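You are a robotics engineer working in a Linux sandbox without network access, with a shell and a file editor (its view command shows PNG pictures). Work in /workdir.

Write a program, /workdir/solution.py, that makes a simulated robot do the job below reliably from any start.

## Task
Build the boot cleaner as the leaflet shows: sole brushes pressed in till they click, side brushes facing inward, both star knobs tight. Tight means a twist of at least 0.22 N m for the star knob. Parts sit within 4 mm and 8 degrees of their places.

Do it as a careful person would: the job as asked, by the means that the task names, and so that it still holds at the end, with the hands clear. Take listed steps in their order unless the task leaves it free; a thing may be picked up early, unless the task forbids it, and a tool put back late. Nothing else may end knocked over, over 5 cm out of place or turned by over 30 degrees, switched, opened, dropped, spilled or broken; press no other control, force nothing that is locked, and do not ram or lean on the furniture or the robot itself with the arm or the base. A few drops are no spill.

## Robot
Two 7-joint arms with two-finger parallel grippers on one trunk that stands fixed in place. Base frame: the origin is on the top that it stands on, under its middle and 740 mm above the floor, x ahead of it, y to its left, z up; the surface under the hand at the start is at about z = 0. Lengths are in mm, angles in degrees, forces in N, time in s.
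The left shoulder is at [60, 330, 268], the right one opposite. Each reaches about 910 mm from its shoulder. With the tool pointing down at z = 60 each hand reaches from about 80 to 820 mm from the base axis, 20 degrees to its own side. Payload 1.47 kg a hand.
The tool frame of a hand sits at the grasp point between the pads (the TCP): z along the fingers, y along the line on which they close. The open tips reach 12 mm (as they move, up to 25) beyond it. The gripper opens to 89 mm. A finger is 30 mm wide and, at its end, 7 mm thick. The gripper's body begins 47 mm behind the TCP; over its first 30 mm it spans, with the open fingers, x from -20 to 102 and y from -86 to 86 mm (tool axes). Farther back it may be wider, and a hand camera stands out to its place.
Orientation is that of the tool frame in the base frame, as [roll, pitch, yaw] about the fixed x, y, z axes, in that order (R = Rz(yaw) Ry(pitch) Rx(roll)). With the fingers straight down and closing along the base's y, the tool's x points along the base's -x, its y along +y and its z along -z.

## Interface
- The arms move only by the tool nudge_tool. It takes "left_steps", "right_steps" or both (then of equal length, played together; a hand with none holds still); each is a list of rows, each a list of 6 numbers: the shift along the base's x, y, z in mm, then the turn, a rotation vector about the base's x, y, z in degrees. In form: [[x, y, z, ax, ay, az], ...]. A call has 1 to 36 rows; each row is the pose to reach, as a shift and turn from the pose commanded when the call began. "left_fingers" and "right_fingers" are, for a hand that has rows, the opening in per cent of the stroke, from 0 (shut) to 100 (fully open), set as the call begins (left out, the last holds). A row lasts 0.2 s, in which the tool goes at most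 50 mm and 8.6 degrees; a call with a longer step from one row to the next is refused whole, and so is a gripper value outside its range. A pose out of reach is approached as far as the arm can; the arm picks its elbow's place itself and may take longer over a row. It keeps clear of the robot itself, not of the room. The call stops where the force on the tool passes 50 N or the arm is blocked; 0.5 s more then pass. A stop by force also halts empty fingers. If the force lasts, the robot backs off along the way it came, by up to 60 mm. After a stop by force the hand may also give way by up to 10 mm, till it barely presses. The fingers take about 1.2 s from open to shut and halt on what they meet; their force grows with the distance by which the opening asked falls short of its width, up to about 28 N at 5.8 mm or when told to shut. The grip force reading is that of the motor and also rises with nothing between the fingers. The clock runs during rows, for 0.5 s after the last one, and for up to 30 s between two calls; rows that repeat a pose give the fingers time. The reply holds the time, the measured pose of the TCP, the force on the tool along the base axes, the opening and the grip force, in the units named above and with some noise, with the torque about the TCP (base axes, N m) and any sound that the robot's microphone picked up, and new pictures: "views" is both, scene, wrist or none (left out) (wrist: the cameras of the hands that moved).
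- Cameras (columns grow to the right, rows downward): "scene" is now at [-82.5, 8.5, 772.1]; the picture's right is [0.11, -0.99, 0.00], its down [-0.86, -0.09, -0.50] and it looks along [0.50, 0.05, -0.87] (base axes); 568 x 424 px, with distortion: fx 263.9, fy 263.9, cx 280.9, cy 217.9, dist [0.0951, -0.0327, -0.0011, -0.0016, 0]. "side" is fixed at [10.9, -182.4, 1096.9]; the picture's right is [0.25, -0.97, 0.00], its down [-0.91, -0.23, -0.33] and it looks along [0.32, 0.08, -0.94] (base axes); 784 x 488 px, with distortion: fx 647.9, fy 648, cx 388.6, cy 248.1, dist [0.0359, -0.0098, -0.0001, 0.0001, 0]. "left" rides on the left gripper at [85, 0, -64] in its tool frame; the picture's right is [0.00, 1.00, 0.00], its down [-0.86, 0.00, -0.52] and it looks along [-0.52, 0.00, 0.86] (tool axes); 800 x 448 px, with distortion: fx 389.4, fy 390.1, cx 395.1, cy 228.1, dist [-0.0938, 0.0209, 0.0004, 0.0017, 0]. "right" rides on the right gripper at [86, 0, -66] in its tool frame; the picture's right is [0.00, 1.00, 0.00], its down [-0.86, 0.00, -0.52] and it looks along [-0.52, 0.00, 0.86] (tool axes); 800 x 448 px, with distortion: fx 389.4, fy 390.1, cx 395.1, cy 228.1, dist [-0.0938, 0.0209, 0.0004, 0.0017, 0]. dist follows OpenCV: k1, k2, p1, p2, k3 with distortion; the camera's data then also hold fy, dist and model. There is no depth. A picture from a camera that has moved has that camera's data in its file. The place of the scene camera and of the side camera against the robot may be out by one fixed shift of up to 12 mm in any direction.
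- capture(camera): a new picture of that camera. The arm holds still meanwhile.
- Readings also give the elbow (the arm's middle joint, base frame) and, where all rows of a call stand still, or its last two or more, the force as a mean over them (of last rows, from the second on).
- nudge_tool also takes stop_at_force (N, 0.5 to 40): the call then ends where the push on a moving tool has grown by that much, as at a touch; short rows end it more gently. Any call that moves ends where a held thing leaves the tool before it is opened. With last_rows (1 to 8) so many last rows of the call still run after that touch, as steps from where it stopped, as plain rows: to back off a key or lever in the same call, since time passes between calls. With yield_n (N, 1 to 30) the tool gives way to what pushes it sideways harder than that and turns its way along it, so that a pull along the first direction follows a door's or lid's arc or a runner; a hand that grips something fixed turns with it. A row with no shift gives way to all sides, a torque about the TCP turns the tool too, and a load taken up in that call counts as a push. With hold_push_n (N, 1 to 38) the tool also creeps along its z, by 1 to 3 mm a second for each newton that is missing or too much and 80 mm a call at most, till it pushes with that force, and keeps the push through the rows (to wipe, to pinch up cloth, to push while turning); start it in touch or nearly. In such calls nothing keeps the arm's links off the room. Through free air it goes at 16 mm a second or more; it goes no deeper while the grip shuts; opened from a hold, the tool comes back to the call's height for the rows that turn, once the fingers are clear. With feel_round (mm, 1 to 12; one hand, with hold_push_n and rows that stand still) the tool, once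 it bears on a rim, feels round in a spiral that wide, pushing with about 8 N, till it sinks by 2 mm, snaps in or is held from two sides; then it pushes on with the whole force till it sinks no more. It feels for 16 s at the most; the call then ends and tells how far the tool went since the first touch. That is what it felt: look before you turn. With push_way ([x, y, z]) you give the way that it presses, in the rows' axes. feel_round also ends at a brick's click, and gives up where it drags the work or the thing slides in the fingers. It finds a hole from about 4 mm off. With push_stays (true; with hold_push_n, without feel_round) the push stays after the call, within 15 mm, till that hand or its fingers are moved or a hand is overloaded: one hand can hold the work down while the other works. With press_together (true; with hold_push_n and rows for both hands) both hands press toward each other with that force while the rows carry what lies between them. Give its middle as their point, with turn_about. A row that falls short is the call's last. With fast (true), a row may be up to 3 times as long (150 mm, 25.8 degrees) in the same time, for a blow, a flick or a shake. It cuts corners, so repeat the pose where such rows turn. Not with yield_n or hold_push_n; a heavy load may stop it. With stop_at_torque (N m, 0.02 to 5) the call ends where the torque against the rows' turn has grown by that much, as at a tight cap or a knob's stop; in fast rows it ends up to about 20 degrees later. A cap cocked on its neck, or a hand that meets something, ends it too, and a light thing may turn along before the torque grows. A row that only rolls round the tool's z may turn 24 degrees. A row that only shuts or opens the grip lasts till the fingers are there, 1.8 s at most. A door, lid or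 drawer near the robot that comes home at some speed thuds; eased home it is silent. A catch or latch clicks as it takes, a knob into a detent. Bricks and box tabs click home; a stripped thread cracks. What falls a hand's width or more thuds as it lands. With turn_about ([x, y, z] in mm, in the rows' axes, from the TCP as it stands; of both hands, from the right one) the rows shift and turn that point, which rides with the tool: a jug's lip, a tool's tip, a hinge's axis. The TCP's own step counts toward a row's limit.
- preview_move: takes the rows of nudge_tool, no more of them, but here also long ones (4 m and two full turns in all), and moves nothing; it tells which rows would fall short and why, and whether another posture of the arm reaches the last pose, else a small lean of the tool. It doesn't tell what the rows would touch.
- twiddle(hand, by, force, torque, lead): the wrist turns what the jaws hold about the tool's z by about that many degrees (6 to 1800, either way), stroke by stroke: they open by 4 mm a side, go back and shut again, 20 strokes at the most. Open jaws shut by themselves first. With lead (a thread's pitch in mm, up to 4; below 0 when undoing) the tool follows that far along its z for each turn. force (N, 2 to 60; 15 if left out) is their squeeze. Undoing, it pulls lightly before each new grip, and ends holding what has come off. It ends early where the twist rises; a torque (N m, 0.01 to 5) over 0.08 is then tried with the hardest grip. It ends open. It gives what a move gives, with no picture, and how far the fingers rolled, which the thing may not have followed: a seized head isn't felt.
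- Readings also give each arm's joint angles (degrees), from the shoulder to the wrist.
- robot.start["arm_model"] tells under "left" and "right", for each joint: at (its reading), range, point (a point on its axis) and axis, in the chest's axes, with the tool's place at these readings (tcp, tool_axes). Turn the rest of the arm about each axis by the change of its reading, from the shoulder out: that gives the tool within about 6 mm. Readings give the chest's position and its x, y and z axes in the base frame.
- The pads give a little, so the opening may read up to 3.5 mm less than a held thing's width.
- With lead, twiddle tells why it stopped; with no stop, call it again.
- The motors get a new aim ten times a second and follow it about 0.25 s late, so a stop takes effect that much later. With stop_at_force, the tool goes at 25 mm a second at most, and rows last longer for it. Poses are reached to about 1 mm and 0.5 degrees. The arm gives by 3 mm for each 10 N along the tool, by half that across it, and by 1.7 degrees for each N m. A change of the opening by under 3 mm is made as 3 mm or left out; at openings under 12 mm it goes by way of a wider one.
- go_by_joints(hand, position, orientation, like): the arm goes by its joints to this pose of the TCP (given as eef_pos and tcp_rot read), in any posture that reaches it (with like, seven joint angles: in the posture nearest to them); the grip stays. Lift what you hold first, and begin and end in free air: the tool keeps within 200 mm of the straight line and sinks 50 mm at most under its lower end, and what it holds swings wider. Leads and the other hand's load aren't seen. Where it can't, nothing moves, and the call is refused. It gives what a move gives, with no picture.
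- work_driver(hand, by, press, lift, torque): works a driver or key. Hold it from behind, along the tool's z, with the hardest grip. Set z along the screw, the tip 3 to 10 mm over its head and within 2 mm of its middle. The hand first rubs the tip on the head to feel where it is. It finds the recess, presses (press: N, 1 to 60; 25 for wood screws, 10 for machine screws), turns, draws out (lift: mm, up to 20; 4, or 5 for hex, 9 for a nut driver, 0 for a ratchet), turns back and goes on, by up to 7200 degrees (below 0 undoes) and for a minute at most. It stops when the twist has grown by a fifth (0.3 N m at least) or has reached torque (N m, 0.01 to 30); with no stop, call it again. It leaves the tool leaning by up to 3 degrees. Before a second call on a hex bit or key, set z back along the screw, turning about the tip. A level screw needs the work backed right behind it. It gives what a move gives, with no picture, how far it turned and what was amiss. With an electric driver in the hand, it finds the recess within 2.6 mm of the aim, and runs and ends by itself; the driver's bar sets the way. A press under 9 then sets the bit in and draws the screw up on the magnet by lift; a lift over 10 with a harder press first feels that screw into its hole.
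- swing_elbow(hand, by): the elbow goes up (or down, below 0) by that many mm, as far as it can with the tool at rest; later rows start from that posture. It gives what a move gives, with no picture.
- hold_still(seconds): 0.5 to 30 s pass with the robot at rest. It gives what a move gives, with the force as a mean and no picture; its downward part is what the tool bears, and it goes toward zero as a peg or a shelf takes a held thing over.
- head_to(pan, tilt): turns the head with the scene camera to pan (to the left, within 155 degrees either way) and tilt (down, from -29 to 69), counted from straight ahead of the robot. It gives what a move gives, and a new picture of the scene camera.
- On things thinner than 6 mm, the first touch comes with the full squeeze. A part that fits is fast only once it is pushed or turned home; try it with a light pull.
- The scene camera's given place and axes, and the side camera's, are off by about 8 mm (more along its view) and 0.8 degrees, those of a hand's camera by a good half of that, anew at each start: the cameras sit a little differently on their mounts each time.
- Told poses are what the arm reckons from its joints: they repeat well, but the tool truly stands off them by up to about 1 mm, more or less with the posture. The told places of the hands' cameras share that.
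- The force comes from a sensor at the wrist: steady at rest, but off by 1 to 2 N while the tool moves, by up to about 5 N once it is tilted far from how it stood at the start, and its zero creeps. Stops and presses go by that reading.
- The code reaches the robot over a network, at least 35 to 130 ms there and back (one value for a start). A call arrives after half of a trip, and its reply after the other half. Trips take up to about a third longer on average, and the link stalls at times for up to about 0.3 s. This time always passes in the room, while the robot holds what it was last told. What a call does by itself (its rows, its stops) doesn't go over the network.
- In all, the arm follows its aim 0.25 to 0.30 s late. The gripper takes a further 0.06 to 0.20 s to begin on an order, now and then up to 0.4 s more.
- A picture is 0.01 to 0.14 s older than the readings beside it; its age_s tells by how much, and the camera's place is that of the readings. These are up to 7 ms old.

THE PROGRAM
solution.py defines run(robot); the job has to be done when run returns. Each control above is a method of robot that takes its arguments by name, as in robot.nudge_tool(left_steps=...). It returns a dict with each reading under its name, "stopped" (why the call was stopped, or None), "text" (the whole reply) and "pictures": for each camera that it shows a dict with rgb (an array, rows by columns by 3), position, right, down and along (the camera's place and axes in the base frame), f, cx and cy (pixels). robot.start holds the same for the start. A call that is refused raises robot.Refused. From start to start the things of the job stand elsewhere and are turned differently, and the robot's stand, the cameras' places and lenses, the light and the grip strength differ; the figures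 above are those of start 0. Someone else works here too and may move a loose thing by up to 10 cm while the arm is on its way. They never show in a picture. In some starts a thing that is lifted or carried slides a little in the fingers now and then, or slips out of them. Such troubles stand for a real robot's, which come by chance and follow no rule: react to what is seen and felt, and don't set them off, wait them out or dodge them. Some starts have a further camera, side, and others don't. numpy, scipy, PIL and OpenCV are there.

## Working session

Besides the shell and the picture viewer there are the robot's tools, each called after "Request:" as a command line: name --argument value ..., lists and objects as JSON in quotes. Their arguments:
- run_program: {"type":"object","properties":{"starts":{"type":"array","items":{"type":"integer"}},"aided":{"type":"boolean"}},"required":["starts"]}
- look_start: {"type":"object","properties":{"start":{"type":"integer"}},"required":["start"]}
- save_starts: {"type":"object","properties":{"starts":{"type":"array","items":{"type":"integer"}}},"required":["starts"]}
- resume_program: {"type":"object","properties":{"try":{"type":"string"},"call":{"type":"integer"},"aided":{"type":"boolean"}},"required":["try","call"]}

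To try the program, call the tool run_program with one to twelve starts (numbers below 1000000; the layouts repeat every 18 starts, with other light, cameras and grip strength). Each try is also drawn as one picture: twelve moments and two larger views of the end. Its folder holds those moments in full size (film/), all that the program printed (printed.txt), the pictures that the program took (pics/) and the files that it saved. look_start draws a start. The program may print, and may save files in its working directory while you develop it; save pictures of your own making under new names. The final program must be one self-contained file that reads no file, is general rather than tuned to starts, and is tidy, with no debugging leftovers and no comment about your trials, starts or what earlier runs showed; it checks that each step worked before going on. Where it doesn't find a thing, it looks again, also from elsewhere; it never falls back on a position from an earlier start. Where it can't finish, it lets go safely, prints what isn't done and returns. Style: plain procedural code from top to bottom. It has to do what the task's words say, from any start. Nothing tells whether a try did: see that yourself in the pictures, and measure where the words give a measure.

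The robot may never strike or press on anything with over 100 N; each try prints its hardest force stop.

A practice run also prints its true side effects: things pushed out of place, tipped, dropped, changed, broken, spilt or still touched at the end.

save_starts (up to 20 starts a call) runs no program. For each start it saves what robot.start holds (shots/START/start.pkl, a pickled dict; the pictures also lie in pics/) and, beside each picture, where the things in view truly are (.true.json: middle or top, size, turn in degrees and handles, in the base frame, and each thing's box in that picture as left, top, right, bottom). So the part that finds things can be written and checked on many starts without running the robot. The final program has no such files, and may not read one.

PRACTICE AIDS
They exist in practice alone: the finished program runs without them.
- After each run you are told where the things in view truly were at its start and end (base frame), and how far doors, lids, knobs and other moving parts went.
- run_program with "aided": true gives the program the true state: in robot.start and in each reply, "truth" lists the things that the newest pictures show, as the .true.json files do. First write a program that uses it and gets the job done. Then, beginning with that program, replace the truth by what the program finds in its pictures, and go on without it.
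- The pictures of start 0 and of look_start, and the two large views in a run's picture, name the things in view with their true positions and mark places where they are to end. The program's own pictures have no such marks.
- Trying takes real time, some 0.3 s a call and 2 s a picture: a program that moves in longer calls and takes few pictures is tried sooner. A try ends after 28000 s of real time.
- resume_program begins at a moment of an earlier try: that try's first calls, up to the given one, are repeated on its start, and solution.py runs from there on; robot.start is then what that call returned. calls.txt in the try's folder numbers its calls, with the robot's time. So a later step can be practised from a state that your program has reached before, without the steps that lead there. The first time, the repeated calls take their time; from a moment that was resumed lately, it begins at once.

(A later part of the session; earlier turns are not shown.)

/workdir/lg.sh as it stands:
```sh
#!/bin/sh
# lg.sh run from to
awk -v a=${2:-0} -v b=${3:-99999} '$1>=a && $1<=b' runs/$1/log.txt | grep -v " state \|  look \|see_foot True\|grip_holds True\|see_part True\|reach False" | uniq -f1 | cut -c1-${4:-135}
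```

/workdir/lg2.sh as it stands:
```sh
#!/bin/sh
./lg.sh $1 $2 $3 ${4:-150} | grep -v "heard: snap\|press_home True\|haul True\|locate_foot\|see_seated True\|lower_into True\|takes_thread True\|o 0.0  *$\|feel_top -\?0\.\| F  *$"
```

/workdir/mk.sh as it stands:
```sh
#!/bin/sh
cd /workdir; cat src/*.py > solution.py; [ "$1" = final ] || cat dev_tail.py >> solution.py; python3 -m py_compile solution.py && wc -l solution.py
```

Request:
run_program --starts '[101,102,103,104,105,106,107]'

```text
start 101: the program ran to its end; ended at 862 s after 343 calls; force stops 0; side effects: none; picture: runs/031_start101/film.png
truly, at the start (base frame, mm): boot cleaner foot middle [374.0, 92.0, 55.0], turned -92.0 degrees; side brush middle [645.0, 83.0, 43.0], turned 101.0 degrees; rain cover middle [284.0, -193.0, 8.0], turned 88.0 degrees; side brush middle [484.0, -155.0, 43.0], turned -168.0 degrees; rain cover middle [217.0, 68.0, 8.0], turned 14.0 degrees; mud bar middle [516.0, 52.0, 29.0], turned -87.0 degrees; sole brush middle [256.0, 273.0, 19.0], turned 91.0 degrees; sole brush middle [306.0, 486.0, 19.0], turned -31.0 degrees; sole brush middle [333.0, -367.0, 19.0], turned -91.0 degrees; star knob middle [278.0, 342.0, 12.0], turned -19.0 degrees; star knob middle [111.0, -16.0, 12.0], turned -34.0 degrees; boot cleaner leaflet middle [658.0, -245.0, 133.0], turned -89.0 degrees; slotted rest middle [516.0, 52.0, 9.0], turned -87.0 degrees
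truly, at the end (base frame, mm): boot cleaner foot middle [374.0, 92.0, 55.0], turned -92.0 degrees; side brush middle [385.0, 187.0, 55.0], turned -92.0 degrees; rain cover middle [385.0, 200.0, 92.0], turned 88.0 degrees; side brush middle [378.0, -4.0, 55.0], turned 88.0 degrees; rain cover middle [378.0, -17.0, 92.0], turned 89.0 degrees; mud bar middle [293.0, 94.0, 35.0], turned -92.0 degrees; sole brush middle [382.0, 147.0, 31.0], turned 88.0 degrees; sole brush middle [381.0, 91.0, 31.0], turned -92.0 degrees; sole brush middle [379.0, 35.0, 31.0], turned -92.0 degrees; star knob middle [377.0, -17.0, 112.0], turned -118.0 degrees; star knob middle [384.0, 199.0, 112.0], turned -82.0 degrees
The boot cleaner is built.
pictures 61 real s 2016 cpu 69

start 102: the program ran to its end; ended at 873 s after 365 calls; force stops 0; side effects: none; picture: runs/031_start102/film.png
truly, at the start (base frame, mm): boot cleaner foot middle [317.0, 55.0, 55.0], turned -97.0 degrees; side brush middle [551.0, 353.0, 43.0], turned -103.0 degrees; rain cover middle [212.0, -310.0, 8.0], turned 150.0 degrees; side brush middle [429.0, -188.0, 43.0], turned -176.0 degrees; rain cover middle [94.0, 31.0, 8.0], turned -174.0 degrees; mud bar middle [485.0, 27.0, 29.0], turned -92.0 degrees; sole brush middle [364.0, 255.0, 19.0], turned -75.0 degrees; sole brush middle [376.0, 372.0, 19.0], turned -82.0 degrees; sole brush middle [273.0, -162.0, 19.0], turned -90.0 degrees; star knob middle [609.0, 121.0, 12.0], turned 38.0 degrees; star knob middle [316.0, -257.0, 12.0], turned 88.0 degrees; slotted rest middle [485.0, 27.0, 9.0], turned -92.0 degrees; boot cleaner leaflet middle [631.0, -301.0, 133.0], turned -96.0 degrees
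truly, at the end (base frame, mm): boot cleaner foot middle [317.0, 55.0, 55.0], turned -97.0 degrees; side brush middle [335.0, 149.0, 55.0], turned -97.0 degrees; rain cover middle [311.0, -53.0, 92.0], turned 82.0 degrees; side brush middle [311.0, -40.0, 55.0], turned 83.0 degrees; rain cover middle [337.0, 162.0, 92.0], turned 82.0 degrees; mud bar middle [237.0, 65.0, 35.0], turned -97.0 degrees; sole brush middle [323.0, 54.0, 31.0], turned -97.0 degrees; sole brush middle [316.0, -1.0, 31.0], turned -97.0 degrees; sole brush middle [331.0, 110.0, 31.0], turned 82.0 degrees; star knob middle [337.0, 162.0, 112.0], turned 36.0 degrees; star knob middle [310.0, -53.0, 112.0], turned 92.0 degrees
The boot cleaner is built.
pictures 64 real s 2104 cpu 75

start 103: the program ran to its end; ended at 1188 s after 575 calls; force stops 0; side effects: none; picture: runs/031_start103/film.png
truly, at the start (base frame, mm): boot cleaner foot middle [366.0, 150.0, 55.0], turned -90.0 degrees; side brush middle [231.0, 499.0, 43.0], turned 45.0 degrees; rain cover middle [170.0, -158.0, 8.0], turned -93.0 degrees; side brush middle [410.0, -133.0, 43.0], turned -165.0 degrees; rain cover middle [115.0, 195.0, 8.0], turned -157.0 degrees; mud bar middle [535.0, 189.0, 29.0], turned -121.0 degrees; sole brush middle [384.0, 365.0, 19.0], turned -114.0 degrees; sole brush middle [414.0, 506.0, 19.0], turned -22.0 degrees; sole brush middle [211.0, 44.0, 19.0], turned -4.0 degrees; star knob middle [132.0, 21.0, 12.0], turned 127.0 degrees; star knob middle [314.0, -98.0, 12.0], turned 13.0 degrees; slotted rest middle [535.0, 189.0, 9.0], turned -121.0 degrees
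truly, at the end (base frame, mm): boot cleaner foot middle [366.0, 150.0, 55.0], turned -90.0 degrees; side brush middle [374.0, 244.0, 55.0], turned -90.0 degrees; rain cover middle [374.0, 42.0, 92.0], turned -90.0 degrees; side brush middle [373.0, 55.0, 55.0], turned 90.0 degrees; rain cover middle [372.0, 257.0, 92.0], turned -90.0 degrees; mud bar middle [285.0, 150.0, 35.0], turned 90.0 degrees; sole brush middle [373.0, 206.0, 31.0], turned -89.0 degrees; sole brush middle [373.0, 150.0, 31.0], turned -90.0 degrees; sole brush middle [373.0, 94.0, 31.0], turned 90.0 degrees; star knob middle [373.0, 258.0, 112.0], turned 160.0 degrees; star knob middle [373.0, 42.0, 112.0], turned 17.0 degrees
The sole brush isn't where it was.
The sole brush slipped in the fingers.
The rain cover slipped in the fingers.
The boot cleaner is built.
pictures 102 real s 2690 cpu 133

start 104: the program ran to its end; ended at 1016 s after 432 calls; force stops 0; side effects: none; picture: runs/031_start104/film.png
truly, at the start (base frame, mm): boot cleaner foot middle [341.0, 46.0, 55.0], turned -91.0 degrees; side brush middle [544.0, 247.0, 43.0], turned 99.0 degrees; rain cover middle [311.0, -210.0, 8.0], turned 146.0 degrees; side brush middle [460.0, -242.0, 43.0], turned -147.0 degrees; rain cover middle [142.0, 54.0, 8.0], turned 146.0 degrees; mud bar middle [532.0, 73.0, 29.0], turned -96.0 degrees; sole brush middle [362.0, 299.0, 19.0], turned -94.0 degrees; sole brush middle [391.0, 456.0, 19.0], turned 43.0 degrees; sole brush middle [222.0, -353.0, 19.0], turned -68.0 degrees; star knob middle [177.0, 191.0, 12.0], turned 70.0 degrees; star knob middle [111.0, -115.0, 12.0], turned 25.0 degrees; boot cleaner leaflet middle [652.0, -261.0, 133.0], turned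 -90.0 degrees; slotted rest middle [532.0, 73.0, 9.0], turned -96.0 degrees
truly, at the end (base frame, mm): boot cleaner foot middle [341.0, 46.0, 55.0], turned -91.0 degrees; side brush middle [350.0, 141.0, 55.0], turned -92.0 degrees; rain cover middle [351.0, 154.0, 92.0], turned -92.0 degrees; side brush middle [345.0, -50.0, 54.0], turned 88.0 degrees; rain cover middle [345.0, -62.0, 92.0], turned 89.0 degrees; mud bar middle [260.0, 48.0, 35.0], turned -91.0 degrees; sole brush middle [348.0, 102.0, 31.0], turned -91.0 degrees; sole brush middle [347.0, 46.0, 31.0], turned 88.0 degrees; sole brush middle [346.0, -10.0, 31.0], turned 88.0 degrees; star knob middle [344.0, -62.0, 112.0], turned 34.0 degrees; star knob middle [350.0, 154.0, 112.0], turned 38.0 degrees
The sole brush slipped in the fingers.
The boot cleaner is built.
pictures 77 real s 2383 cpu 101

start 105: the program ran to its end; ended at 947 s after 404 calls; force stops 0; side effects: none; picture: runs/031_start105/film.png
truly, at the start (base frame, mm): boot cleaner foot middle [356.0, 71.0, 55.0], turned -85.0 degrees; side brush middle [557.0, 244.0, 43.0], turned -169.0 degrees; rain cover middle [144.0, -197.0, 8.0], turned -151.0 degrees; side brush middle [442.0, -309.0, 43.0], turned -15.0 degrees; rain cover middle [167.0, 30.0, 8.0], turned 50.0 degrees; mud bar middle [511.0, 44.0, 29.0], turned -92.0 degrees; sole brush middle [426.0, 308.0, 19.0], turned -106.0 degrees; sole brush middle [224.0, 434.0, 19.0], turned -43.0 degrees; sole brush middle [324.0, -138.0, 19.0], turned 91.0 degrees; star knob middle [211.0, 135.0, 12.0], turned 118.0 degrees; star knob middle [279.0, -341.0, 12.0], turned -100.0 degrees; slotted rest middle [511.0, 44.0, 9.0], turned -92.0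 degrees; boot cleaner leaflet middle [637.0, -290.0, 133.0], turned -84.0 degrees
truly, at the end (base frame, mm): boot cleaner foot middle [356.0, 71.0, 55.0], turned -85.0 degrees; side brush middle [354.0, 166.0, 55.0], turned -85.0 degrees; rain cover middle [372.0, -35.0, 92.0], turned -85.0 degrees; side brush middle [371.0, -22.0, 55.0], turned 95.0 degrees; rain cover middle [354.0, 179.0, 92.0], turned 95.0 degrees; mud bar middle [275.0, 65.0, 35.0], turned 95.0 degrees; sole brush middle [363.0, 72.0, 31.0], turned 95.0 degrees; sole brush middle [368.0, 16.0, 31.0], turned -85.0 degrees; sole brush middle [358.0, 128.0, 31.0], turned -84.0 degrees; star knob middle [373.0, -36.0, 112.0], turned -74.0 degrees; star knob middle [353.0, 179.0, 112.0], turned -99.0 degrees
The boot cleaner is built.
pictures 66 real s 2199 cpu 77

start 106: the program ran to its end; ended at 818 s after 329 calls; force stops 0; side effects: none; picture: runs/031_start106/film.png
truly, at the start (base frame, mm): boot cleaner foot middle [364.0, 31.0, 55.0], turned -91.0 degrees; side brush middle [247.0, 305.0, 43.0], turned 81.0 degrees; rain cover middle [208.0, -311.0, 8.0], turned 66.0 degrees; side brush middle [456.0, -213.0, 43.0], turned -173.0 degrees; rain cover middle [128.0, 82.0, 8.0], turned -139.0 degrees; mud bar middle [495.0, 18.0, 29.0], turned -90.0 degrees; sole brush middle [447.0, 270.0, 19.0], turned -145.0 degrees; sole brush middle [462.0, 446.0, 19.0], turned -128.0 degrees; sole brush middle [298.0, -180.0, 19.0], turned 104.0 degrees; star knob middle [146.0, -77.0, 12.0], turned -27.0 degrees; star knob middle [164.0, -190.0, 12.0], turned -88.0 degrees; slotted rest middle [495.0, 18.0, 9.0], turned -90.0 degrees; boot cleaner leaflet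 middle [651.0, -265.0, 133.0], turned -89.0 degrees
truly, at the end (base frame, mm): boot cleaner foot middle [364.0, 31.0, 55.0], turned -91.0 degrees; side brush middle [371.0, 126.0, 55.0], turned -91.0 degrees; rain cover middle [371.0, -77.0, 92.0], turned 90.0 degrees; side brush middle [371.0, -64.0, 55.0], turned 90.0 degrees; rain cover middle [372.0, 139.0, 92.0], turned -91.0 degrees; mud bar middle [283.0, 31.0, 35.0], turned -90.0 degrees; sole brush middle [371.0, 31.0, 31.0], turned -91.0 degrees; sole brush middle [371.0, 87.0, 31.0], turned -90.0 degrees; sole brush middle [370.0, -25.0, 31.0], turned -91.0 degrees; star knob middle [370.0, -77.0, 112.0], turned -79.0 degrees; star knob middle [372.0, 139.0, 112.0], turned -75.0 degrees
The boot cleaner is built.
pictures 59 real s 1925 cpu 74

start 107: the program ran to its end; ended at 885 s after 363 calls; force stops 0; side effects: none; picture: runs/031_start107/film.png
truly, at the start (base frame, mm): boot cleaner foot middle [358.0, 35.0, 55.0], turned -90.0 degrees; side brush middle [537.0, 268.0, 43.0], turned 59.0 degrees; rain cover middle [303.0, -197.0, 8.0], turned 130.0 degrees; side brush middle [469.0, -252.0, 43.0], turned 158.0 degrees; rain cover middle [242.0, 335.0, 8.0], turned 1.0 degrees; mud bar middle [514.0, 45.0, 29.0], turned -99.0 degrees; sole brush middle [351.0, 232.0, 19.0], turned -74.0 degrees; sole brush middle [331.0, 417.0, 19.0], turned -21.0 degrees; sole brush middle [183.0, -255.0, 19.0], turned 8.0 degrees; star knob middle [214.0, -2.0, 12.0], turned 27.0 degrees; star knob middle [120.0, 39.0, 12.0], turned 47.0 degrees; slotted rest middle [514.0, 45.0, 9.0], turned -99.0 degrees; boot cleaner leaflet middle [660.0, -250.0, 133.0], turned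 -92.0 degrees
truly, at the end (base frame, mm): boot cleaner foot middle [358.0, 35.0, 55.0], turned -90.0 degrees; side brush middle [364.0, 130.0, 55.0], turned -90.0 degrees; rain cover middle [363.0, 144.0, 92.0], turned -90.0 degrees; side brush middle [365.0, -60.0, 55.0], turned 90.0 degrees; rain cover middle [366.0, -74.0, 92.0], turned -90.0 degrees; mud bar middle [278.0, 35.0, 35.0], turned -90.0 degrees; sole brush middle [364.0, 91.0, 31.0], turned -89.0 degrees; sole brush middle [365.0, 35.0, 31.0], turned -90.0 degrees; sole brush middle [365.0, -21.0, 31.0], turned -90.0 degrees; star knob middle [364.0, 143.0, 112.0], turned 101.0 degrees; star knob middle [366.0, -73.0, 112.0], turned -17.0 degrees
The boot cleaner is built.
pictures 65 real s 2071 cpu 70
```

```bash
cd /workdir; rm -rf src_v5; cp -r src src_v5; for r in 101 102 103 104 105 106 107; do f=runs/031_start$r/log.txt; echo "== $r $(grep ' wall ' $f) | travelF $(grep -c 'travel False' $f) swingref $(grep -c 'swing refused' $f) putdown $(grep -c 'PUT DOWN' $f) gripF $(grep -c 'grip_holds False' $f) lowerF $(grep -c 'lower_into False' $f) pressF $(grep -c 'press_home False' $f) | $(grep 'tighten' $f | awk '{print $3}' | tr '\n' ' ') $(grep -B1 ' tighten' $f | grep feel_top | awk '{print $3}' | tr '\n' ' ')"; done; grep -h "torque" runs/031_start101/log.txt | cut -c1-160; ./lg2.sh 031_start103 60 700 | grep -v "close_on True" | cut -c1-130 | head -50
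```

```text
== 101   81.9 wall 785.0 | travelF 0 swingref 0 putdown 1 gripF 1 lowerF 0 pressF 0 | True True  -0.1 0.0 
== 102   77.3 wall 782.0 | travelF 0 swingref 2 putdown 2 gripF 1 lowerF 0 pressF 0 | True True  -0.3 -0.4 
== 103   79.9 wall 782.0 | travelF 0 swingref 0 putdown 6 gripF 6 lowerF 0 pressF 0 | True True  -0.1 -0.1 
== 104   77.6 wall 782.0 | travelF 0 swingref 0 putdown 5 gripF 5 lowerF 0 pressF 0 | True True  -0.1 -0.1 
== 105   80.6 wall 779.0 | travelF 0 swingref 0 putdown 2 gripF 0 lowerF 0 pressF 0 | True True  -0.6 -1.3 
== 106   75.0 wall 785.0 | travelF 0 swingref 0 putdown 1 gripF 0 lowerF 0 pressF 0 | True True  -0.1 0.1 
== 107   78.0 wall 782.0 | travelF 0 swingref 0 putdown 2 gripF 2 lowerF 0 pressF 0 | True True  0.1 -0.3 
 613.5     reply l [383.9 198.8 133.6] err [0 0 0] F [2 0 -0] o 51.9 the twist at the wrist rose to the torque asked fo  
 824.0     reply l [376.9 -16.7 133.1] err [0 0 0] F [1 -0 -1] o 53.2 the twist at the wrist rose to the torque asked fo  
  60.9 calib right [-5.5 -1.7 9.2 0.4 -0.3 -0.1] [372.5 149.8 0.0] 0.84
  79.9 calib left [-4.0 -3.9 2.2 0.2 0.0 -0.2] [373.7 148.7 0.1] 0.84
  79.9 wall 782.0
  79.9 parts True sole[385 367 152] sole[412 505 70] sole[211 43 86] mud [535 190 59] side[422 -130 105] side[222 489 -45] rain[16
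  79.9 PLAN sole brush [412 505 0] tilt 0 left 0 w 66 side 0 direct 
 126.7  close_on False  0.67
 126.7 PLAN sole brush [416 505 0] tilt 0 left 0 w 66 side 0 direct 
 132.9   see_part False [0.0 -0.0 0.0 0.0 0.0 -0.0] 0.11
 132.9 take RAISED Lost isn't where it was
 143.8   identify sole brush 4 2.97 ('[509 493 0 -110 0]', True, False)
 143.8     TRUTH mine [509 493 20] true None
 143.8 PLAN sole brush [509 493 0] tilt 0 left 0 w 66 side 0 direct 
 175.4     reply l [405.2 149.6 47.6] err [-1 0 1] F [-1 0 -1] o 42.1 F  u 14.8
 179.6     reply l [406.4 148.7 50.5] err [-0 -0 4] F [-1 0 -0] o 42.1 F  u 17.8
 182.7     reply l [407.8 149.4 51.4] err [1 -0 5] F [-1 0 1] o 42.1 F  u 18.5
 186.4     reply l [405.3 148.9 50.0] err [1 1 3] F [0 -0 -0] o 42.1 F  u 17.4
 189.9     reply l [405.7 150.5 49.1] err [-1 0 2] F [-1 0 -1] o 42.1 F  u 16.4
 195.2     reply l [404.6 149.7 45.9] err [1 1 4] F [0 1 1] o 42.1 F  u 13.0
 206.6 PLAN sole brush [385 367 0] tilt 0 left 0 w 54 side 0 direct 
 222.5     reply l [406.1 205.5 99.7] err [-0 0 4] F [-0 -0 0] o 21.1  the held thing left the tool; the commanded pose   u 67.2
 225.2 take_reply RAISED Lost slipped in the fingers
 239.0   identify sole brush 4 3.91 ('[374 205 13 1 0]', True, True)
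 239.0     TRUTH mine [374 205 33] true None
 239.0 PLAN sole brush [374 205 13] tilt 0 left 0 w 48 side 0 direct cramped
 272.5   grip_holds False 56:1.9 15:3.1
 272.5 PUT DOWN
 279.2     reply l [420.3 384.2 33.6] err [0 -0 8] F [-1 -0 2] o 42.1 F  u 0.2
 284.9  put down at [421 384 144]
 284.9 PLAN sole brush [390 380 0] tilt 0 left 0 w 66 side 0 direct 
 307.3     reply l [410.5 205.8 45.5] err [0 0 4] F [-1 0 2] o 42.1 F  u 13.4
 318.3 PLAN sole brush [211 43 0] tilt 0 left 0 w 48 side 0 direct cramped
 339.8     reply l [406.3 93.6 47.7] err [1 1 1] F [1 1 -1] o 42.1 F  u 15.0
 343.9     reply l [404.5 91.9 51.1] err [-1 -1 4] F [1 0 -0] o 42.1 F  u 18.4
 349.1     reply l [406.9 93.0 46.0] err [1 1 4] F [-0 1 1] o 42.1 F  u 13.3
 359.8 PLAN mud bar [535 190 6] tilt 0 left 0 w 30 side 0 direct 
 377.5   grip_holds False 7:3.9 52:1.1
 377.5 PUT DOWN
 385.1     reply l [364.0 395.0 46.6] err [0 0 8] F [-1 0 2] o 5.9 F  u -0.1
 391.2  put down at [364 395 157]
 391.2 PLAN mud bar [370 420 0] tilt 0 left 0 w 30 side 0 direct 
 411.7   grip_holds False 9:3.0 49:1.5
 411.7 PUT DOWN
 420.0     reply l [362.9 390.2 46.9] err [-0 -1 8] F [0 0 -0] o 5.9 F  u 0.1
 426.7  put down at [363 391 157]
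 426.7 PLAN mud bar [370 420 0] tilt 0 left 0 w 30 side 0 direct 
 448.9     reply l [286.7 120.0 85.8] err [1 0 5] F [0 0 -0] o 5.9 F  u 39.0
 452.5     reply l [285.4 119.6 86.0] err [-0 1 5] F [0 1 0] o 5.9 F  u 39.4
 455.7     reply l [286.5 117.3 86.2] err [0 -1 5] F [0 -0 -0] o 5.9 F  u 39.2
 459.3     reply l [286.6 118.5 86.5] err [0 -0 6] F [-0 0 2] o 5.9 F  u 39.7
 465.9     reply l [285.6 121.5 58.6] err [-0 0 4] F [-0 1 1] o 5.9 F  u 11.9
```

View /workdir/runs/031_start103/film.png

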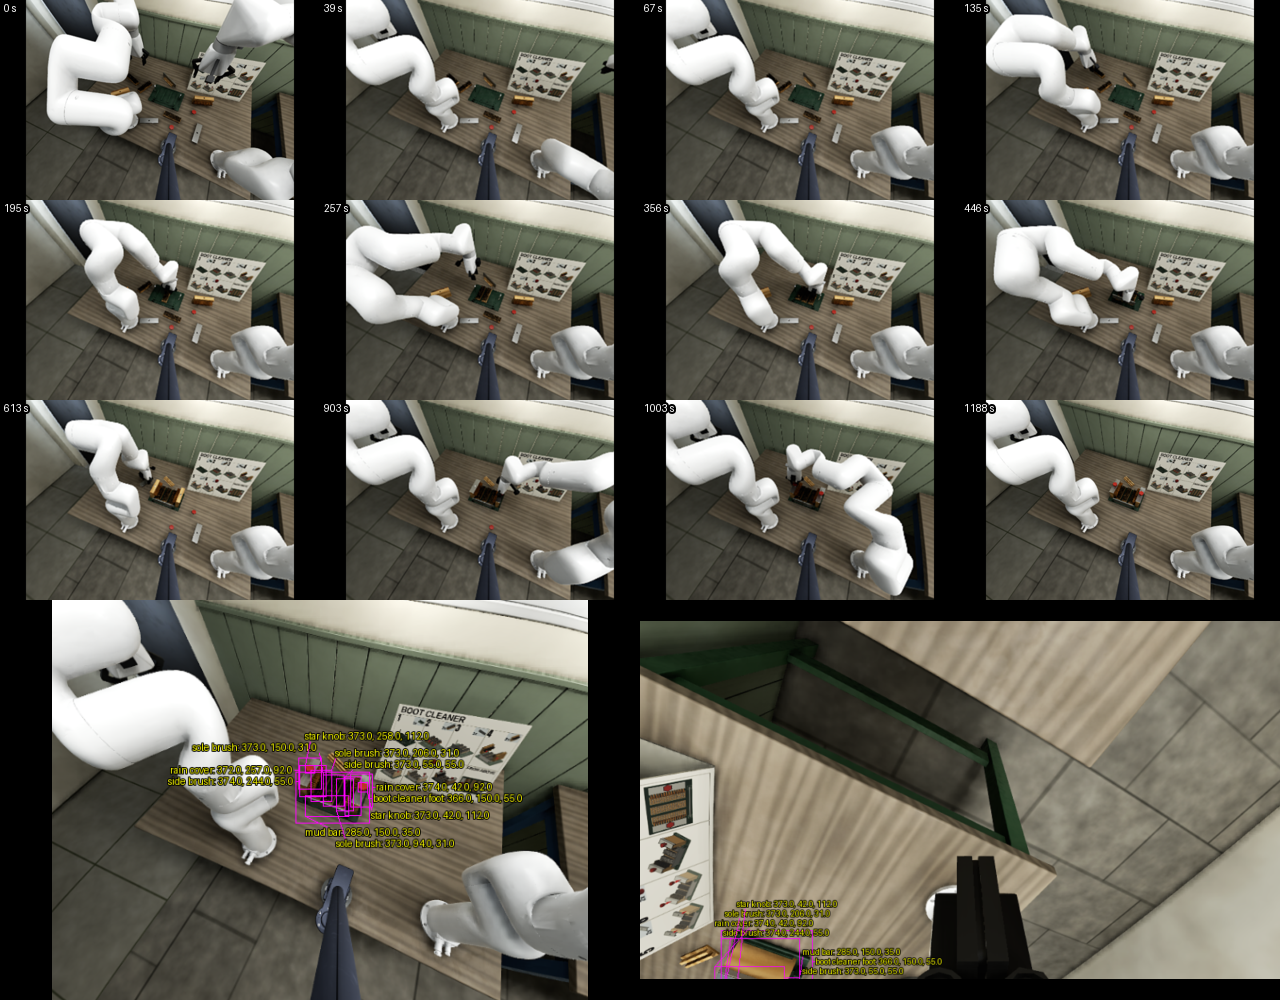

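```bash
cd /workdir; ./mk.sh final; grep -n "open(\|pickle\|truth\|_log\|development" solution.py | head; grep -n "#" solution.py | grep -v "# -----" | cut -c1-150; md5sum solution.py; cp solution.py my/final_v5.py
```

```text
1748 solution.py
17:HANDS = {"left": 1, "right": -1}  # the side of the trunk that each arm stands on
19:FLIP = np.diag([1.0, -1.0, -1.0, 1.0])  # from an upright frame to a tool that points down
257:STUFFS = (None, "table", "green", "metal", "wood", "black", "tawny", "red")  # black and tawny are bristles
259:PLATE = box(-97.5, 84.6, -134.6, 134.6, 0, 9.8, "green")  # its top edges are rounded, so they show lower
505:# What each thing looks like from above. A cue is a class of colour at a height: it fills the first
506:# rectangles (x0, x1, y0, y1) and is missing from the second ones.
664:# A stray part may lie any way up, on anything. It shows where the pictures differ from what the
665:# known things would look like, in colours that are learned from the first look round.
666:STRIDE = 3  # only every third pixel is used
667:BINS = (40, 48, 48)  # of light, warmth and tint
800:# The parts in the leaflet's order. width: between the pads; tips: height of the finger tips over the
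801:# part's underside; offset: of the grip along the part; release: the opening to let go with; entry and
802:# bottom: heights of the underside where the part first meets its seat and where it comes to rest;
803:# leeway: how far above the bottom it still counts as in.
816:HOVER = 110.0  # how far back from its grip the hand looks at a part
1124:FLAT = (10, 10, 0, 0, 0, 10)  # the slack of a thing that stands on something known
1126:HINT = 0.28  # the likeness from which a place is worth a closer look
1127:SURVEYS = (  # x, y, yaw and pitch of the left hand; the right hand mirrors them
1256:        limit = 20  # it has nothing to lean on
1557:    odds = (1 + np.sum((shifts / [2.2, 1.5]) ** 2, axis=2)) ** -2  # the camera is less sure along the tool's x
5c747818b73c88ec66794728ba1c6f2a  solution.py
```

Request:
run_program --starts '[108,109,110,111,112,113,114]'

```text
start 108: the program ran to its end; ended at 990 s after 470 calls; force stops 0; side effects: none; picture: runs/032_start108/film.png
truly, at the start (base frame, mm): boot cleaner foot middle [373.0, 59.0, 55.0], turned -94.0 degrees; side brush middle [650.0, 74.0, 43.0], turned 7.0 degrees; rain cover middle [318.0, -249.0, 8.0], turned -86.0 degrees; side brush middle [339.0, -177.0, 43.0], turned -90.0 degrees; rain cover middle [157.0, -6.0, 8.0], turned 61.0 degrees; mud bar middle [546.0, 21.0, 29.0], turned -92.0 degrees; sole brush middle [307.0, 291.0, 19.0], turned -80.0 degrees; sole brush middle [450.0, 451.0, 19.0], turned -13.0 degrees; sole brush middle [250.0, -342.0, 19.0], turned 70.0 degrees; star knob middle [595.0, 213.0, 12.0], turned 60.0 degrees; star knob middle [180.0, -148.0, 12.0], turned -79.0 degrees; boot cleaner leaflet middle [574.0, -327.0, 133.0], turned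 -90.0 degrees; slotted rest middle [546.0, 21.0, 9.0], turned -92.0 degrees
truly, at the end (base frame, mm): boot cleaner foot middle [372.0, 60.0, 55.0], turned -95.0 degrees; side brush middle [387.0, 153.0, 55.0], turned -94.0 degrees; rain cover middle [369.0, -49.0, 92.0], turned -95.0 degrees; side brush middle [370.0, -36.0, 55.0], turned 86.0 degrees; rain cover middle [386.0, 166.0, 92.0], turned 86.0 degrees; mud bar middle [292.0, 65.0, 35.0], turned 86.0 degrees; sole brush middle [383.0, 115.0, 31.0], turned -95.0 degrees; sole brush middle [379.0, 59.0, 31.0], turned -94.0 degrees; sole brush middle [374.0, 3.0, 31.0], turned -95.0 degrees; star knob middle [387.0, 167.0, 112.0], turned 41.0 degrees; star knob middle [370.0, -49.0, 112.0], turned -81.0 degrees
The mud bar has been set down for a new look.
The boot cleaner is built.

start 109: the program ran to its end; ended at 899 s after 399 calls; force stops 0; side effects: none; picture: runs/032_start109/film.png
truly, at the start (base frame, mm): boot cleaner foot middle [304.0, 2.0, 55.0], turned -79.0 degrees; side brush middle [562.0, 126.0, 43.0], turned -9.0 degrees; rain cover middle [238.0, -345.0, 8.0], turned 74.0 degrees; side brush middle [412.0, -277.0, 43.0], turned 154.0 degrees; rain cover middle [66.0, 157.0, 8.0], turned 21.0 degrees; mud bar middle [480.0, 88.0, 29.0], turned -98.0 degrees; sole brush middle [271.0, 217.0, 19.0], turned -83.0 degrees; sole brush middle [253.0, 290.0, 19.0], turned -90.0 degrees; sole brush middle [225.0, -202.0, 19.0], turned -105.0 degrees; star knob middle [386.0, 337.0, 12.0], turned 35.0 degrees; star knob middle [95.0, -61.0, 12.0], turned -18.0 degrees; slotted rest middle [480.0, 88.0, 9.0], turned -98.0 degrees; boot cleaner leaflet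 middle [604.0, -292.0, 133.0], turned -94.0 degrees
truly, at the end (base frame, mm): boot cleaner foot middle [304.0, 2.0, 55.0], turned -79.0 degrees; side brush middle [292.0, 97.0, 55.0], turned -79.0 degrees; rain cover middle [332.0, -102.0, 92.0], turned 101.0 degrees; side brush middle [329.0, -90.0, 55.0], turned 101.0 degrees; rain cover middle [290.0, 109.0, 92.0], turned 101.0 degrees; mud bar middle [225.0, -12.0, 35.0], turned -79.0 degrees; sole brush middle [310.0, 4.0, 31.0], turned -79.0 degrees; sole brush middle [321.0, -51.0, 31.0], turned -79.0 degrees; sole brush middle [299.0, 58.0, 31.0], turned -79.0 degrees; star knob middle [289.0, 109.0, 112.0], turned -8.0 degrees; star knob middle [331.0, -102.0, 112.0], turned -63.0 degrees
The sole brush had to be drawn clear.
The boot cleaner is built.

start 110: the program ran to its end; ended at 794 s after 315 calls; force stops 0; side effects: none; picture: runs/032_start110/film.png
truly, at the start (base frame, mm): boot cleaner foot middle [372.0, -20.0, 55.0], turned -92.0 degrees; side brush middle [516.0, 252.0, 43.0], turned -35.0 degrees; rain cover middle [264.0, -256.0, 8.0], turned 75.0 degrees; side brush middle [485.0, -288.0, 43.0], turned 5.0 degrees; rain cover middle [111.0, 144.0, 8.0], turned 65.0 degrees; mud bar middle [554.0, 5.0, 29.0], turned -104.0 degrees; sole brush middle [139.0, -20.0, 19.0], turned 40.0 degrees; sole brush middle [317.0, 281.0, 19.0], turned -14.0 degrees; sole brush middle [306.0, -461.0, 19.0], turned -138.0 degrees; star knob middle [394.0, 160.0, 12.0], turned -137.0 degrees; star knob middle [172.0, -129.0, 12.0], turned -92.0 degrees; slotted rest middle [554.0, 5.0, 9.0], turned -104.0 degrees; boot cleaner leaflet middle [660.0, -345.0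, 133.0], turned -91.0 degrees
truly, at the end (base frame, mm): boot cleaner foot middle [373.0, -20.0, 55.0], turned -92.0 degrees; side brush middle [384.0, 75.0, 55.0], turned -92.0 degrees; rain cover middle [376.0, -128.0, 92.0], turned 88.0 degrees; side brush middle [376.0, -115.0, 55.0], turned 88.0 degrees; rain cover middle [385.0, 88.0, 92.0], turned 88.0 degrees; mud bar middle [292.0, -16.0, 35.0], turned -93.0 degrees; sole brush middle [379.0, -20.0, 31.0], turned 88.0 degrees; sole brush middle [381.0, 36.0, 31.0], turned -92.0 degrees; sole brush middle [377.0, -76.0, 31.0], turned -93.0 degrees; star knob middle [383.0, 88.0, 112.0], turned 102.0 degrees; star knob middle [375.0, -128.0, 112.0], turned -142.0 degrees
The boot cleaner is built.

start 111: the program ran to its end; ended at 846 s after 357 calls; force stops 0; side effects: none; picture: runs/032_start111/film.png
truly, at the start (base frame, mm): boot cleaner foot middle [359.0, 166.0, 55.0], turned -91.0 degrees; side brush middle [545.0, 412.0, 43.0], turned -14.0 degrees; rain cover middle [135.0, 28.0, 8.0], turned 6.0 degrees; side brush middle [308.0, -68.0, 43.0], turned -159.0 degrees; rain cover middle [159.0, 147.0, 8.0], turned 89.0 degrees; mud bar middle [527.0, 172.0, 29.0], turned -58.0 degrees; sole brush middle [238.0, 381.0, 19.0], turned 76.0 degrees; sole brush middle [386.0, 563.0, 19.0], turned -23.0 degrees; sole brush middle [358.0, -255.0, 19.0], turned -106.0 degrees; star knob middle [528.0, 287.0, 12.0], turned -85.0 degrees; star knob middle [220.0, -111.0, 12.0], turned 92.0 degrees; slotted rest middle [527.0, 172.0, 9.0], turned -58.0 degrees; boot cleaner leaflet middle [650.0, -152.0, 133.0], turned -94.0 degrees
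truly, at the end (base frame, mm): boot cleaner foot middle [360.0, 165.0, 55.0], turned -92.0 degrees; side brush middle [363.0, 71.0, 55.0], turned 89.0 degrees; rain cover middle [363.0, 58.0, 92.0], turned 88.0 degrees; side brush middle [368.0, 260.0, 55.0], turned -91.0 degrees; rain cover middle [370.0, 272.0, 92.0], turned -92.0 degrees; mud bar middle [278.0, 167.0, 35.0], turned -91.0 degrees; sole brush middle [368.0, 221.0, 31.0], turned -92.0 degrees; sole brush middle [366.0, 165.0, 31.0], turned -92.0 degrees; sole brush middle [365.0, 109.0, 31.0], turned -92.0 degrees; star knob middle [369.0, 273.0, 112.0], turned 167.0 degrees; star knob middle [363.0, 57.0, 112.0], turned 102.0 degrees
The mud bar has been set down for a new look.
The boot cleaner is built.

start 112: the program ran to its end; ended at 1427 s after 638 calls; force stops 0; side effects: none; picture: runs/032_start112/film.png
truly, at the start (base frame, mm): boot cleaner foot middle [370.0, 110.0, 55.0], turned -90.0 degrees; side brush middle [441.0, 377.0, 43.0], turned -136.0 degrees; rain cover middle [146.0, -165.0, 8.0], turned 104.0 degrees; side brush middle [398.0, -198.0, 43.0], turned -2.0 degrees; rain cover middle [148.0, 208.0, 8.0], turned -155.0 degrees; mud bar middle [514.0, 133.0, 29.0], turned -102.0 degrees; sole brush middle [209.0, 392.0, 19.0], turned 76.0 degrees; sole brush middle [258.0, 548.0, 19.0], turned -44.0 degrees; sole brush middle [227.0, -75.0, 19.0], turned -90.0 degrees; star knob middle [235.0, 186.0, 12.0], turned -74.0 degrees; star knob middle [165.0, 54.0, 12.0], turned -79.0 degrees; slotted rest middle [514.0, 133.0, 9.0], turned -102.0 degrees; boot cleaner leaflet middle [596.0, -214.0, 133.0], turned -88.0 degrees
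truly, at the end (base frame, mm): boot cleaner foot middle [370.0, 110.0, 55.0], turned -90.0 degrees; side brush middle [377.0, 206.0, 55.0], turned -90.0 degrees; rain cover middle [377.0, 3.0, 92.0], turned 90.0 degrees; side brush middle [377.0, 16.0, 55.0], turned 90.0 degrees; rain cover middle [377.0, 219.0, 92.0], turned 90.0 degrees; mud bar middle [289.0, 111.0, 35.0], turned 90.0 degrees; sole brush middle [376.0, 54.0, 31.0], turned -89.0 degrees; sole brush middle [376.0, 110.0, 31.0], turned -89.0 degrees; sole brush middle [376.0, 166.0, 31.0], turned 90.0 degrees; star knob middle [377.0, 2.0, 112.0], turned 107.0 degrees; star knob middle [376.0, 218.0, 112.0], turned -56.0 degrees
The sole brush isn't fast in its seat.
The sole brush couldn't be gripped as it lies.
The sole brush had to be drawn clear.
The sole brush couldn't be gripped as it lies.
The sole brush couldn't be gripped as it lies.
The sole brush couldn't be gripped as it lies.
The sole brush couldn't be gripped as it lies.
The sole brush couldn't be gripped as it lies.
The boot cleaner is built.

start 113: the program ran to its end; ended at 846 s after 339 calls; force stops 0; side effects: none; picture: runs/032_start113/film.png
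truly, at the start (base frame, mm): boot cleaner foot middle [328.0, 1.0, 55.0], turned -88.0 degrees; side brush middle [550.0, 182.0, 43.0], turned -168.0 degrees; rain cover middle [179.0, -321.0, 8.0], turned -16.0 degrees; side brush middle [383.0, -307.0, 43.0], turned -14.0 degrees; rain cover middle [120.0, 59.0, 8.0], turned 159.0 degrees; mud bar middle [463.0, 16.0, 29.0], turned -91.0 degrees; sole brush middle [104.0, 208.0, 19.0], turned -97.0 degrees; sole brush middle [314.0, 245.0, 19.0], turned -154.0 degrees; sole brush middle [248.0, -189.0, 19.0], turned -77.0 degrees; star knob middle [326.0, 370.0, 12.0], turned 61.0 degrees; star knob middle [167.0, -103.0, 12.0], turned -56.0 degrees; boot cleaner leaflet middle [605.0, -281.0, 133.0], turned -89.0 degrees; slotted rest middle [463.0, 16.0, 9.0], turned -91.0 degrees
truly, at the end (base frame, mm): boot cleaner foot middle [328.0, 1.0, 55.0], turned -88.0 degrees; side brush middle [332.0, 97.0, 55.0], turned -88.0 degrees; rain cover middle [330.0, 110.0, 92.0], turned 92.0 degrees; side brush middle [337.0, -94.0, 55.0], turned 92.0 degrees; rain cover middle [339.0, -107.0, 92.0], turned 92.0 degrees; mud bar middle [247.0, -2.0, 35.0], turned -88.0 degrees; sole brush middle [333.0, 57.0, 31.0], turned -88.0 degrees; sole brush middle [334.0, 1.0, 31.0], turned 92.0 degrees; sole brush middle [336.0, -55.0, 31.0], turned -89.0 degrees; star knob middle [331.0, 109.0, 112.0], turned -13.0 degrees; star knob middle [338.0, -107.0, 112.0], turned -79.0 degrees
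The boot cleaner is built.

start 114: the program ran to its end; ended at 825 s after 347 calls; force stops 0; side effects: none; picture: runs/032_start114/film.png
truly, at the start (base frame, mm): boot cleaner foot middle [366.0, 100.0, 55.0], turned -90.0 degrees; side brush middle [568.0, 260.0, 43.0], turned -85.0 degrees; rain cover middle [131.0, 46.0, 8.0], turned 28.0 degrees; side brush middle [451.0, -181.0, 43.0], turned -151.0 degrees; rain cover middle [217.0, 178.0, 8.0], turned 3.0 degrees; mud bar middle [498.0, 72.0, 29.0], turned -93.0 degrees; sole brush middle [272.0, 340.0, 19.0], turned 78.0 degrees; sole brush middle [385.0, 496.0, 19.0], turned -132.0 degrees; sole brush middle [261.0, -93.0, 19.0], turned -90.0 degrees; star knob middle [125.0, 236.0, 12.0], turned 6.0 degrees; star knob middle [266.0, -199.0, 12.0], turned 1.0 degrees; slotted rest middle [498.0, 72.0, 9.0], turned -93.0 degrees; boot cleaner leaflet middle [664.0, -217.0, 133.0], turned -89.0 degrees
truly, at the end (base frame, mm): boot cleaner foot middle [367.0, 100.0, 55.0], turned -90.0 degrees; side brush middle [374.0, 196.0, 55.0], turned -90.0 degrees; rain cover middle [374.0, -7.0, 92.0], turned -90.0 degrees; side brush middle [373.0, 5.0, 55.0], turned 90.0 degrees; rain cover middle [372.0, 209.0, 92.0], turned -90.0 degrees; mud bar middle [286.0, 99.0, 35.0], turned -90.0 degrees; sole brush middle [373.0, 156.0, 31.0], turned 90.0 degrees; sole brush middle [373.0, 100.0, 31.0], turned -90.0 degrees; sole brush middle [373.0, 44.0, 31.0], turned 90.0 degrees; star knob middle [373.0, -8.0, 112.0], turned -22.0 degrees; star knob middle [373.0, 208.0, 112.0], turned 44.0 degrees
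The boot cleaner is built.
```

```bash
cd /workdir; ls runs/032_start112 runs/032_start112/pics | head -12; ls runs/032_start112/pics | wc -l; ls runs/032_start112/pics | grep png | tr '\n' ' ' | cut -c1-1500; echo; grep capture runs/032_start112/calls.txt | awk '{printf "%s@%d ", $1,$2}'
```

```text
runs/032_start112:
calls.txt
film
film.png
pics
printed.txt
solution.py

runs/032_start112/pics:
000_left.json
000_left.png
000_right.json
230
000_left.png 000_right.png 000_scene.png 000_side.png 010_left.png 013_left.png 017_left.png 020_left.png 024_left.png 031_right.png 034_right.png 038_right.png 041_right.png 045_right.png 048_right.png 052_right.png 055_right.png 059_right.png 062_right.png 068_left.png 071_left.png 075_left.png 078_left.png 081_left.png 087_left.png 092_left.png 097_left.png 113_left.png 118_left.png 123_left.png 127_left.png 135_left.png 143_left.png 150_left.png 158_left.png 176_left.png 181_left.png 185_left.png 190_left.png 224_left.png 227_left.png 230_left.png 233_left.png 245_left.png 249_left.png 252_left.png 255_left.png 267_left.png 271_left.png 274_left.png 277_left.png 283_left.png 291_left.png 299_left.png 302_left.png 305_left.png 308_left.png 317_right.png 327_left.png 331_left.png 334_left.png 337_left.png 346_right.png 357_left.png 361_left.png 364_left.png 367_left.png 375_left.png 384_left.png 387_left.png 390_left.png 393_left.png 401_left.png 410_left.png 413_left.png 416_left.png 419_left.png 433_right.png 437_right.png 441_right.png 455_right.png 459_right.png 463_right.png 482_left.png 486_left.png 490_left.png 497_left.png 502_left.png 506_left.png 510_left.png 517_left.png 524_right.png 528_right.png 533_right.png 537_right.png 544_right.png 551_right.png 555_right.png 559_right.png 573_right.png 577_right.png 581_right.png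 587_right.png 599_left.png 603_left.png 607_left.png 611_left.png 617_left.png 624_left.png 628_left.png 632_left.png 639_left.png 663_right.pn

8@14 11@18 14@21 17@24 20@27 26@35 29@39 32@42 35@45 38@48 41@52 44@55 47@58 50@61 53@62 58@71 61@73 64@76 67@79 70@80 75@116 79@124 83@132 97@153 101@161 105@170 109@175 116@182 123@189 130@197 137@204 153@226 157@235 161@243 165@249 196@295 199@298 202@301 205@303 216@342 219@345 222@347 225@350 236@395 239@398 242@400 245@403 250@425 258@440 265@450 268@453 271@456 274@459 282@488 292@506 295@509 298@511 301@514 309@544 320@564 323@567 326@569 329@572 336@604 345@619 348@622 351@625 354@627 361@662 370@677 373@680 376@683 379@686 392@726 396@735 400@739 413@763 417@771 421@780 439@808 443@816 447@822 454@833 458@836 462@844 466@849 473@862 480@869 484@878 488@883 492@887 499@899 506@908 510@916 514@923 527@944 531@951 535@956 541@964 552@978 556@987 560@993 564@997 570@1005 577@1015 581@1022 585@1027 591@1035 613@1229 617@1236 621@1244 
```

View /workdir/runs/032_start112/film.png

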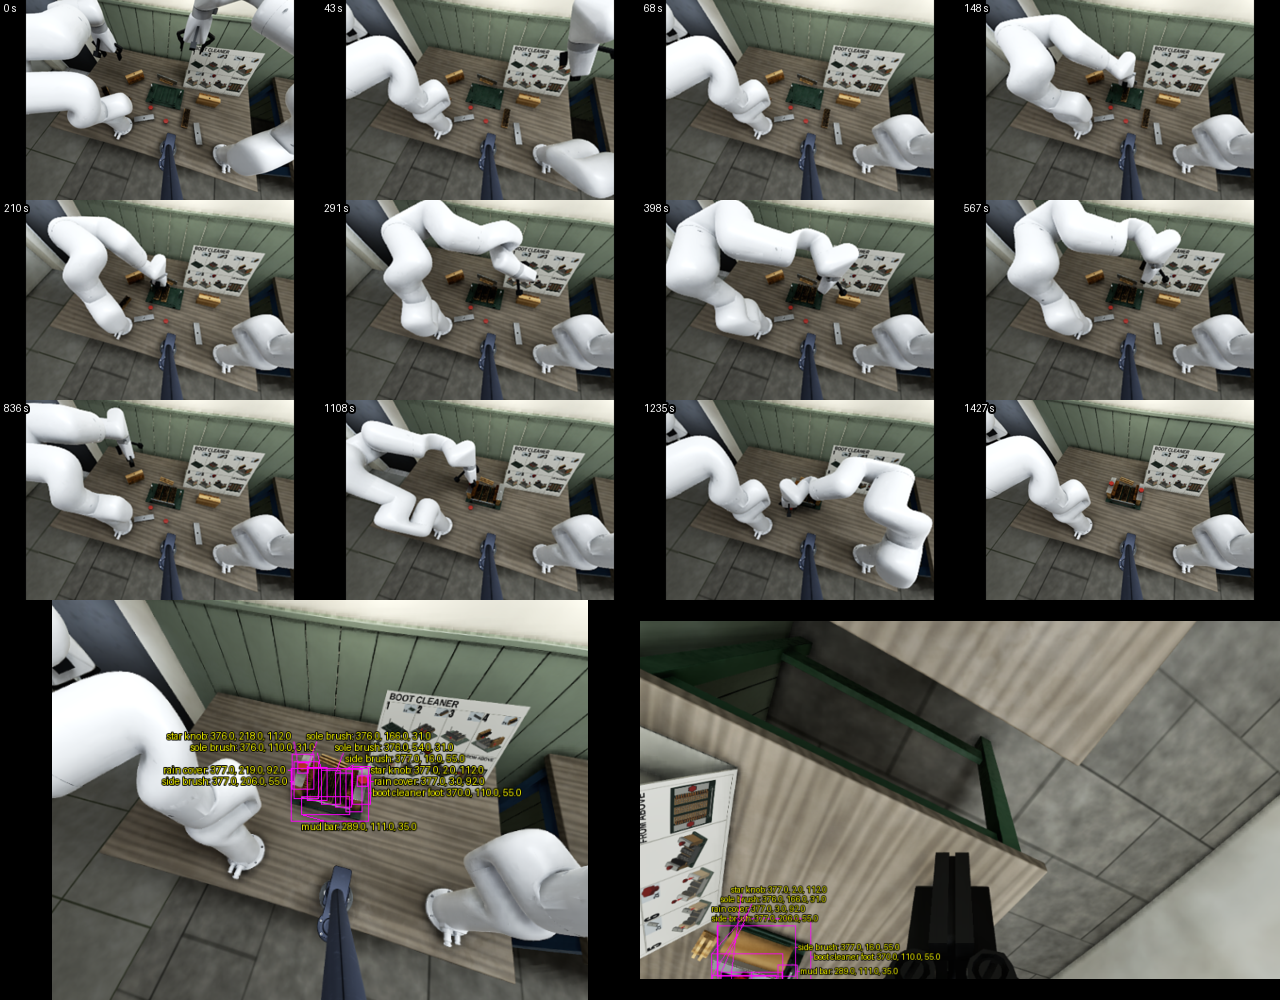

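```bash
cd /workdir; python3 - <<'E'
import cv2,numpy as np
n=['190_left','224_left','227_left','230_left','245_left','249_left','283_left','291_left','401_left','413_left','433_right','441_right']
ims=[]
for k in n:
    im=cv2.imread('runs/032_start112/pics/%s.png'%k); im=(255*(im/255.)**0.7).astype(np.uint8)[::-1,::-1]
    im=cv2.resize(im,None,fx=0.62,fy=0.62,interpolation=cv2.INTER_AREA); cv2.putText(im,k,(5,18),0,0.6,(255,0,255),2); ims.append(im)
cv2.imwrite('my/v.png',np.vstack([np.hstack(ims[i:i+3]) for i in (0,3,6,9)]))
E
```

```text
(no output)
```

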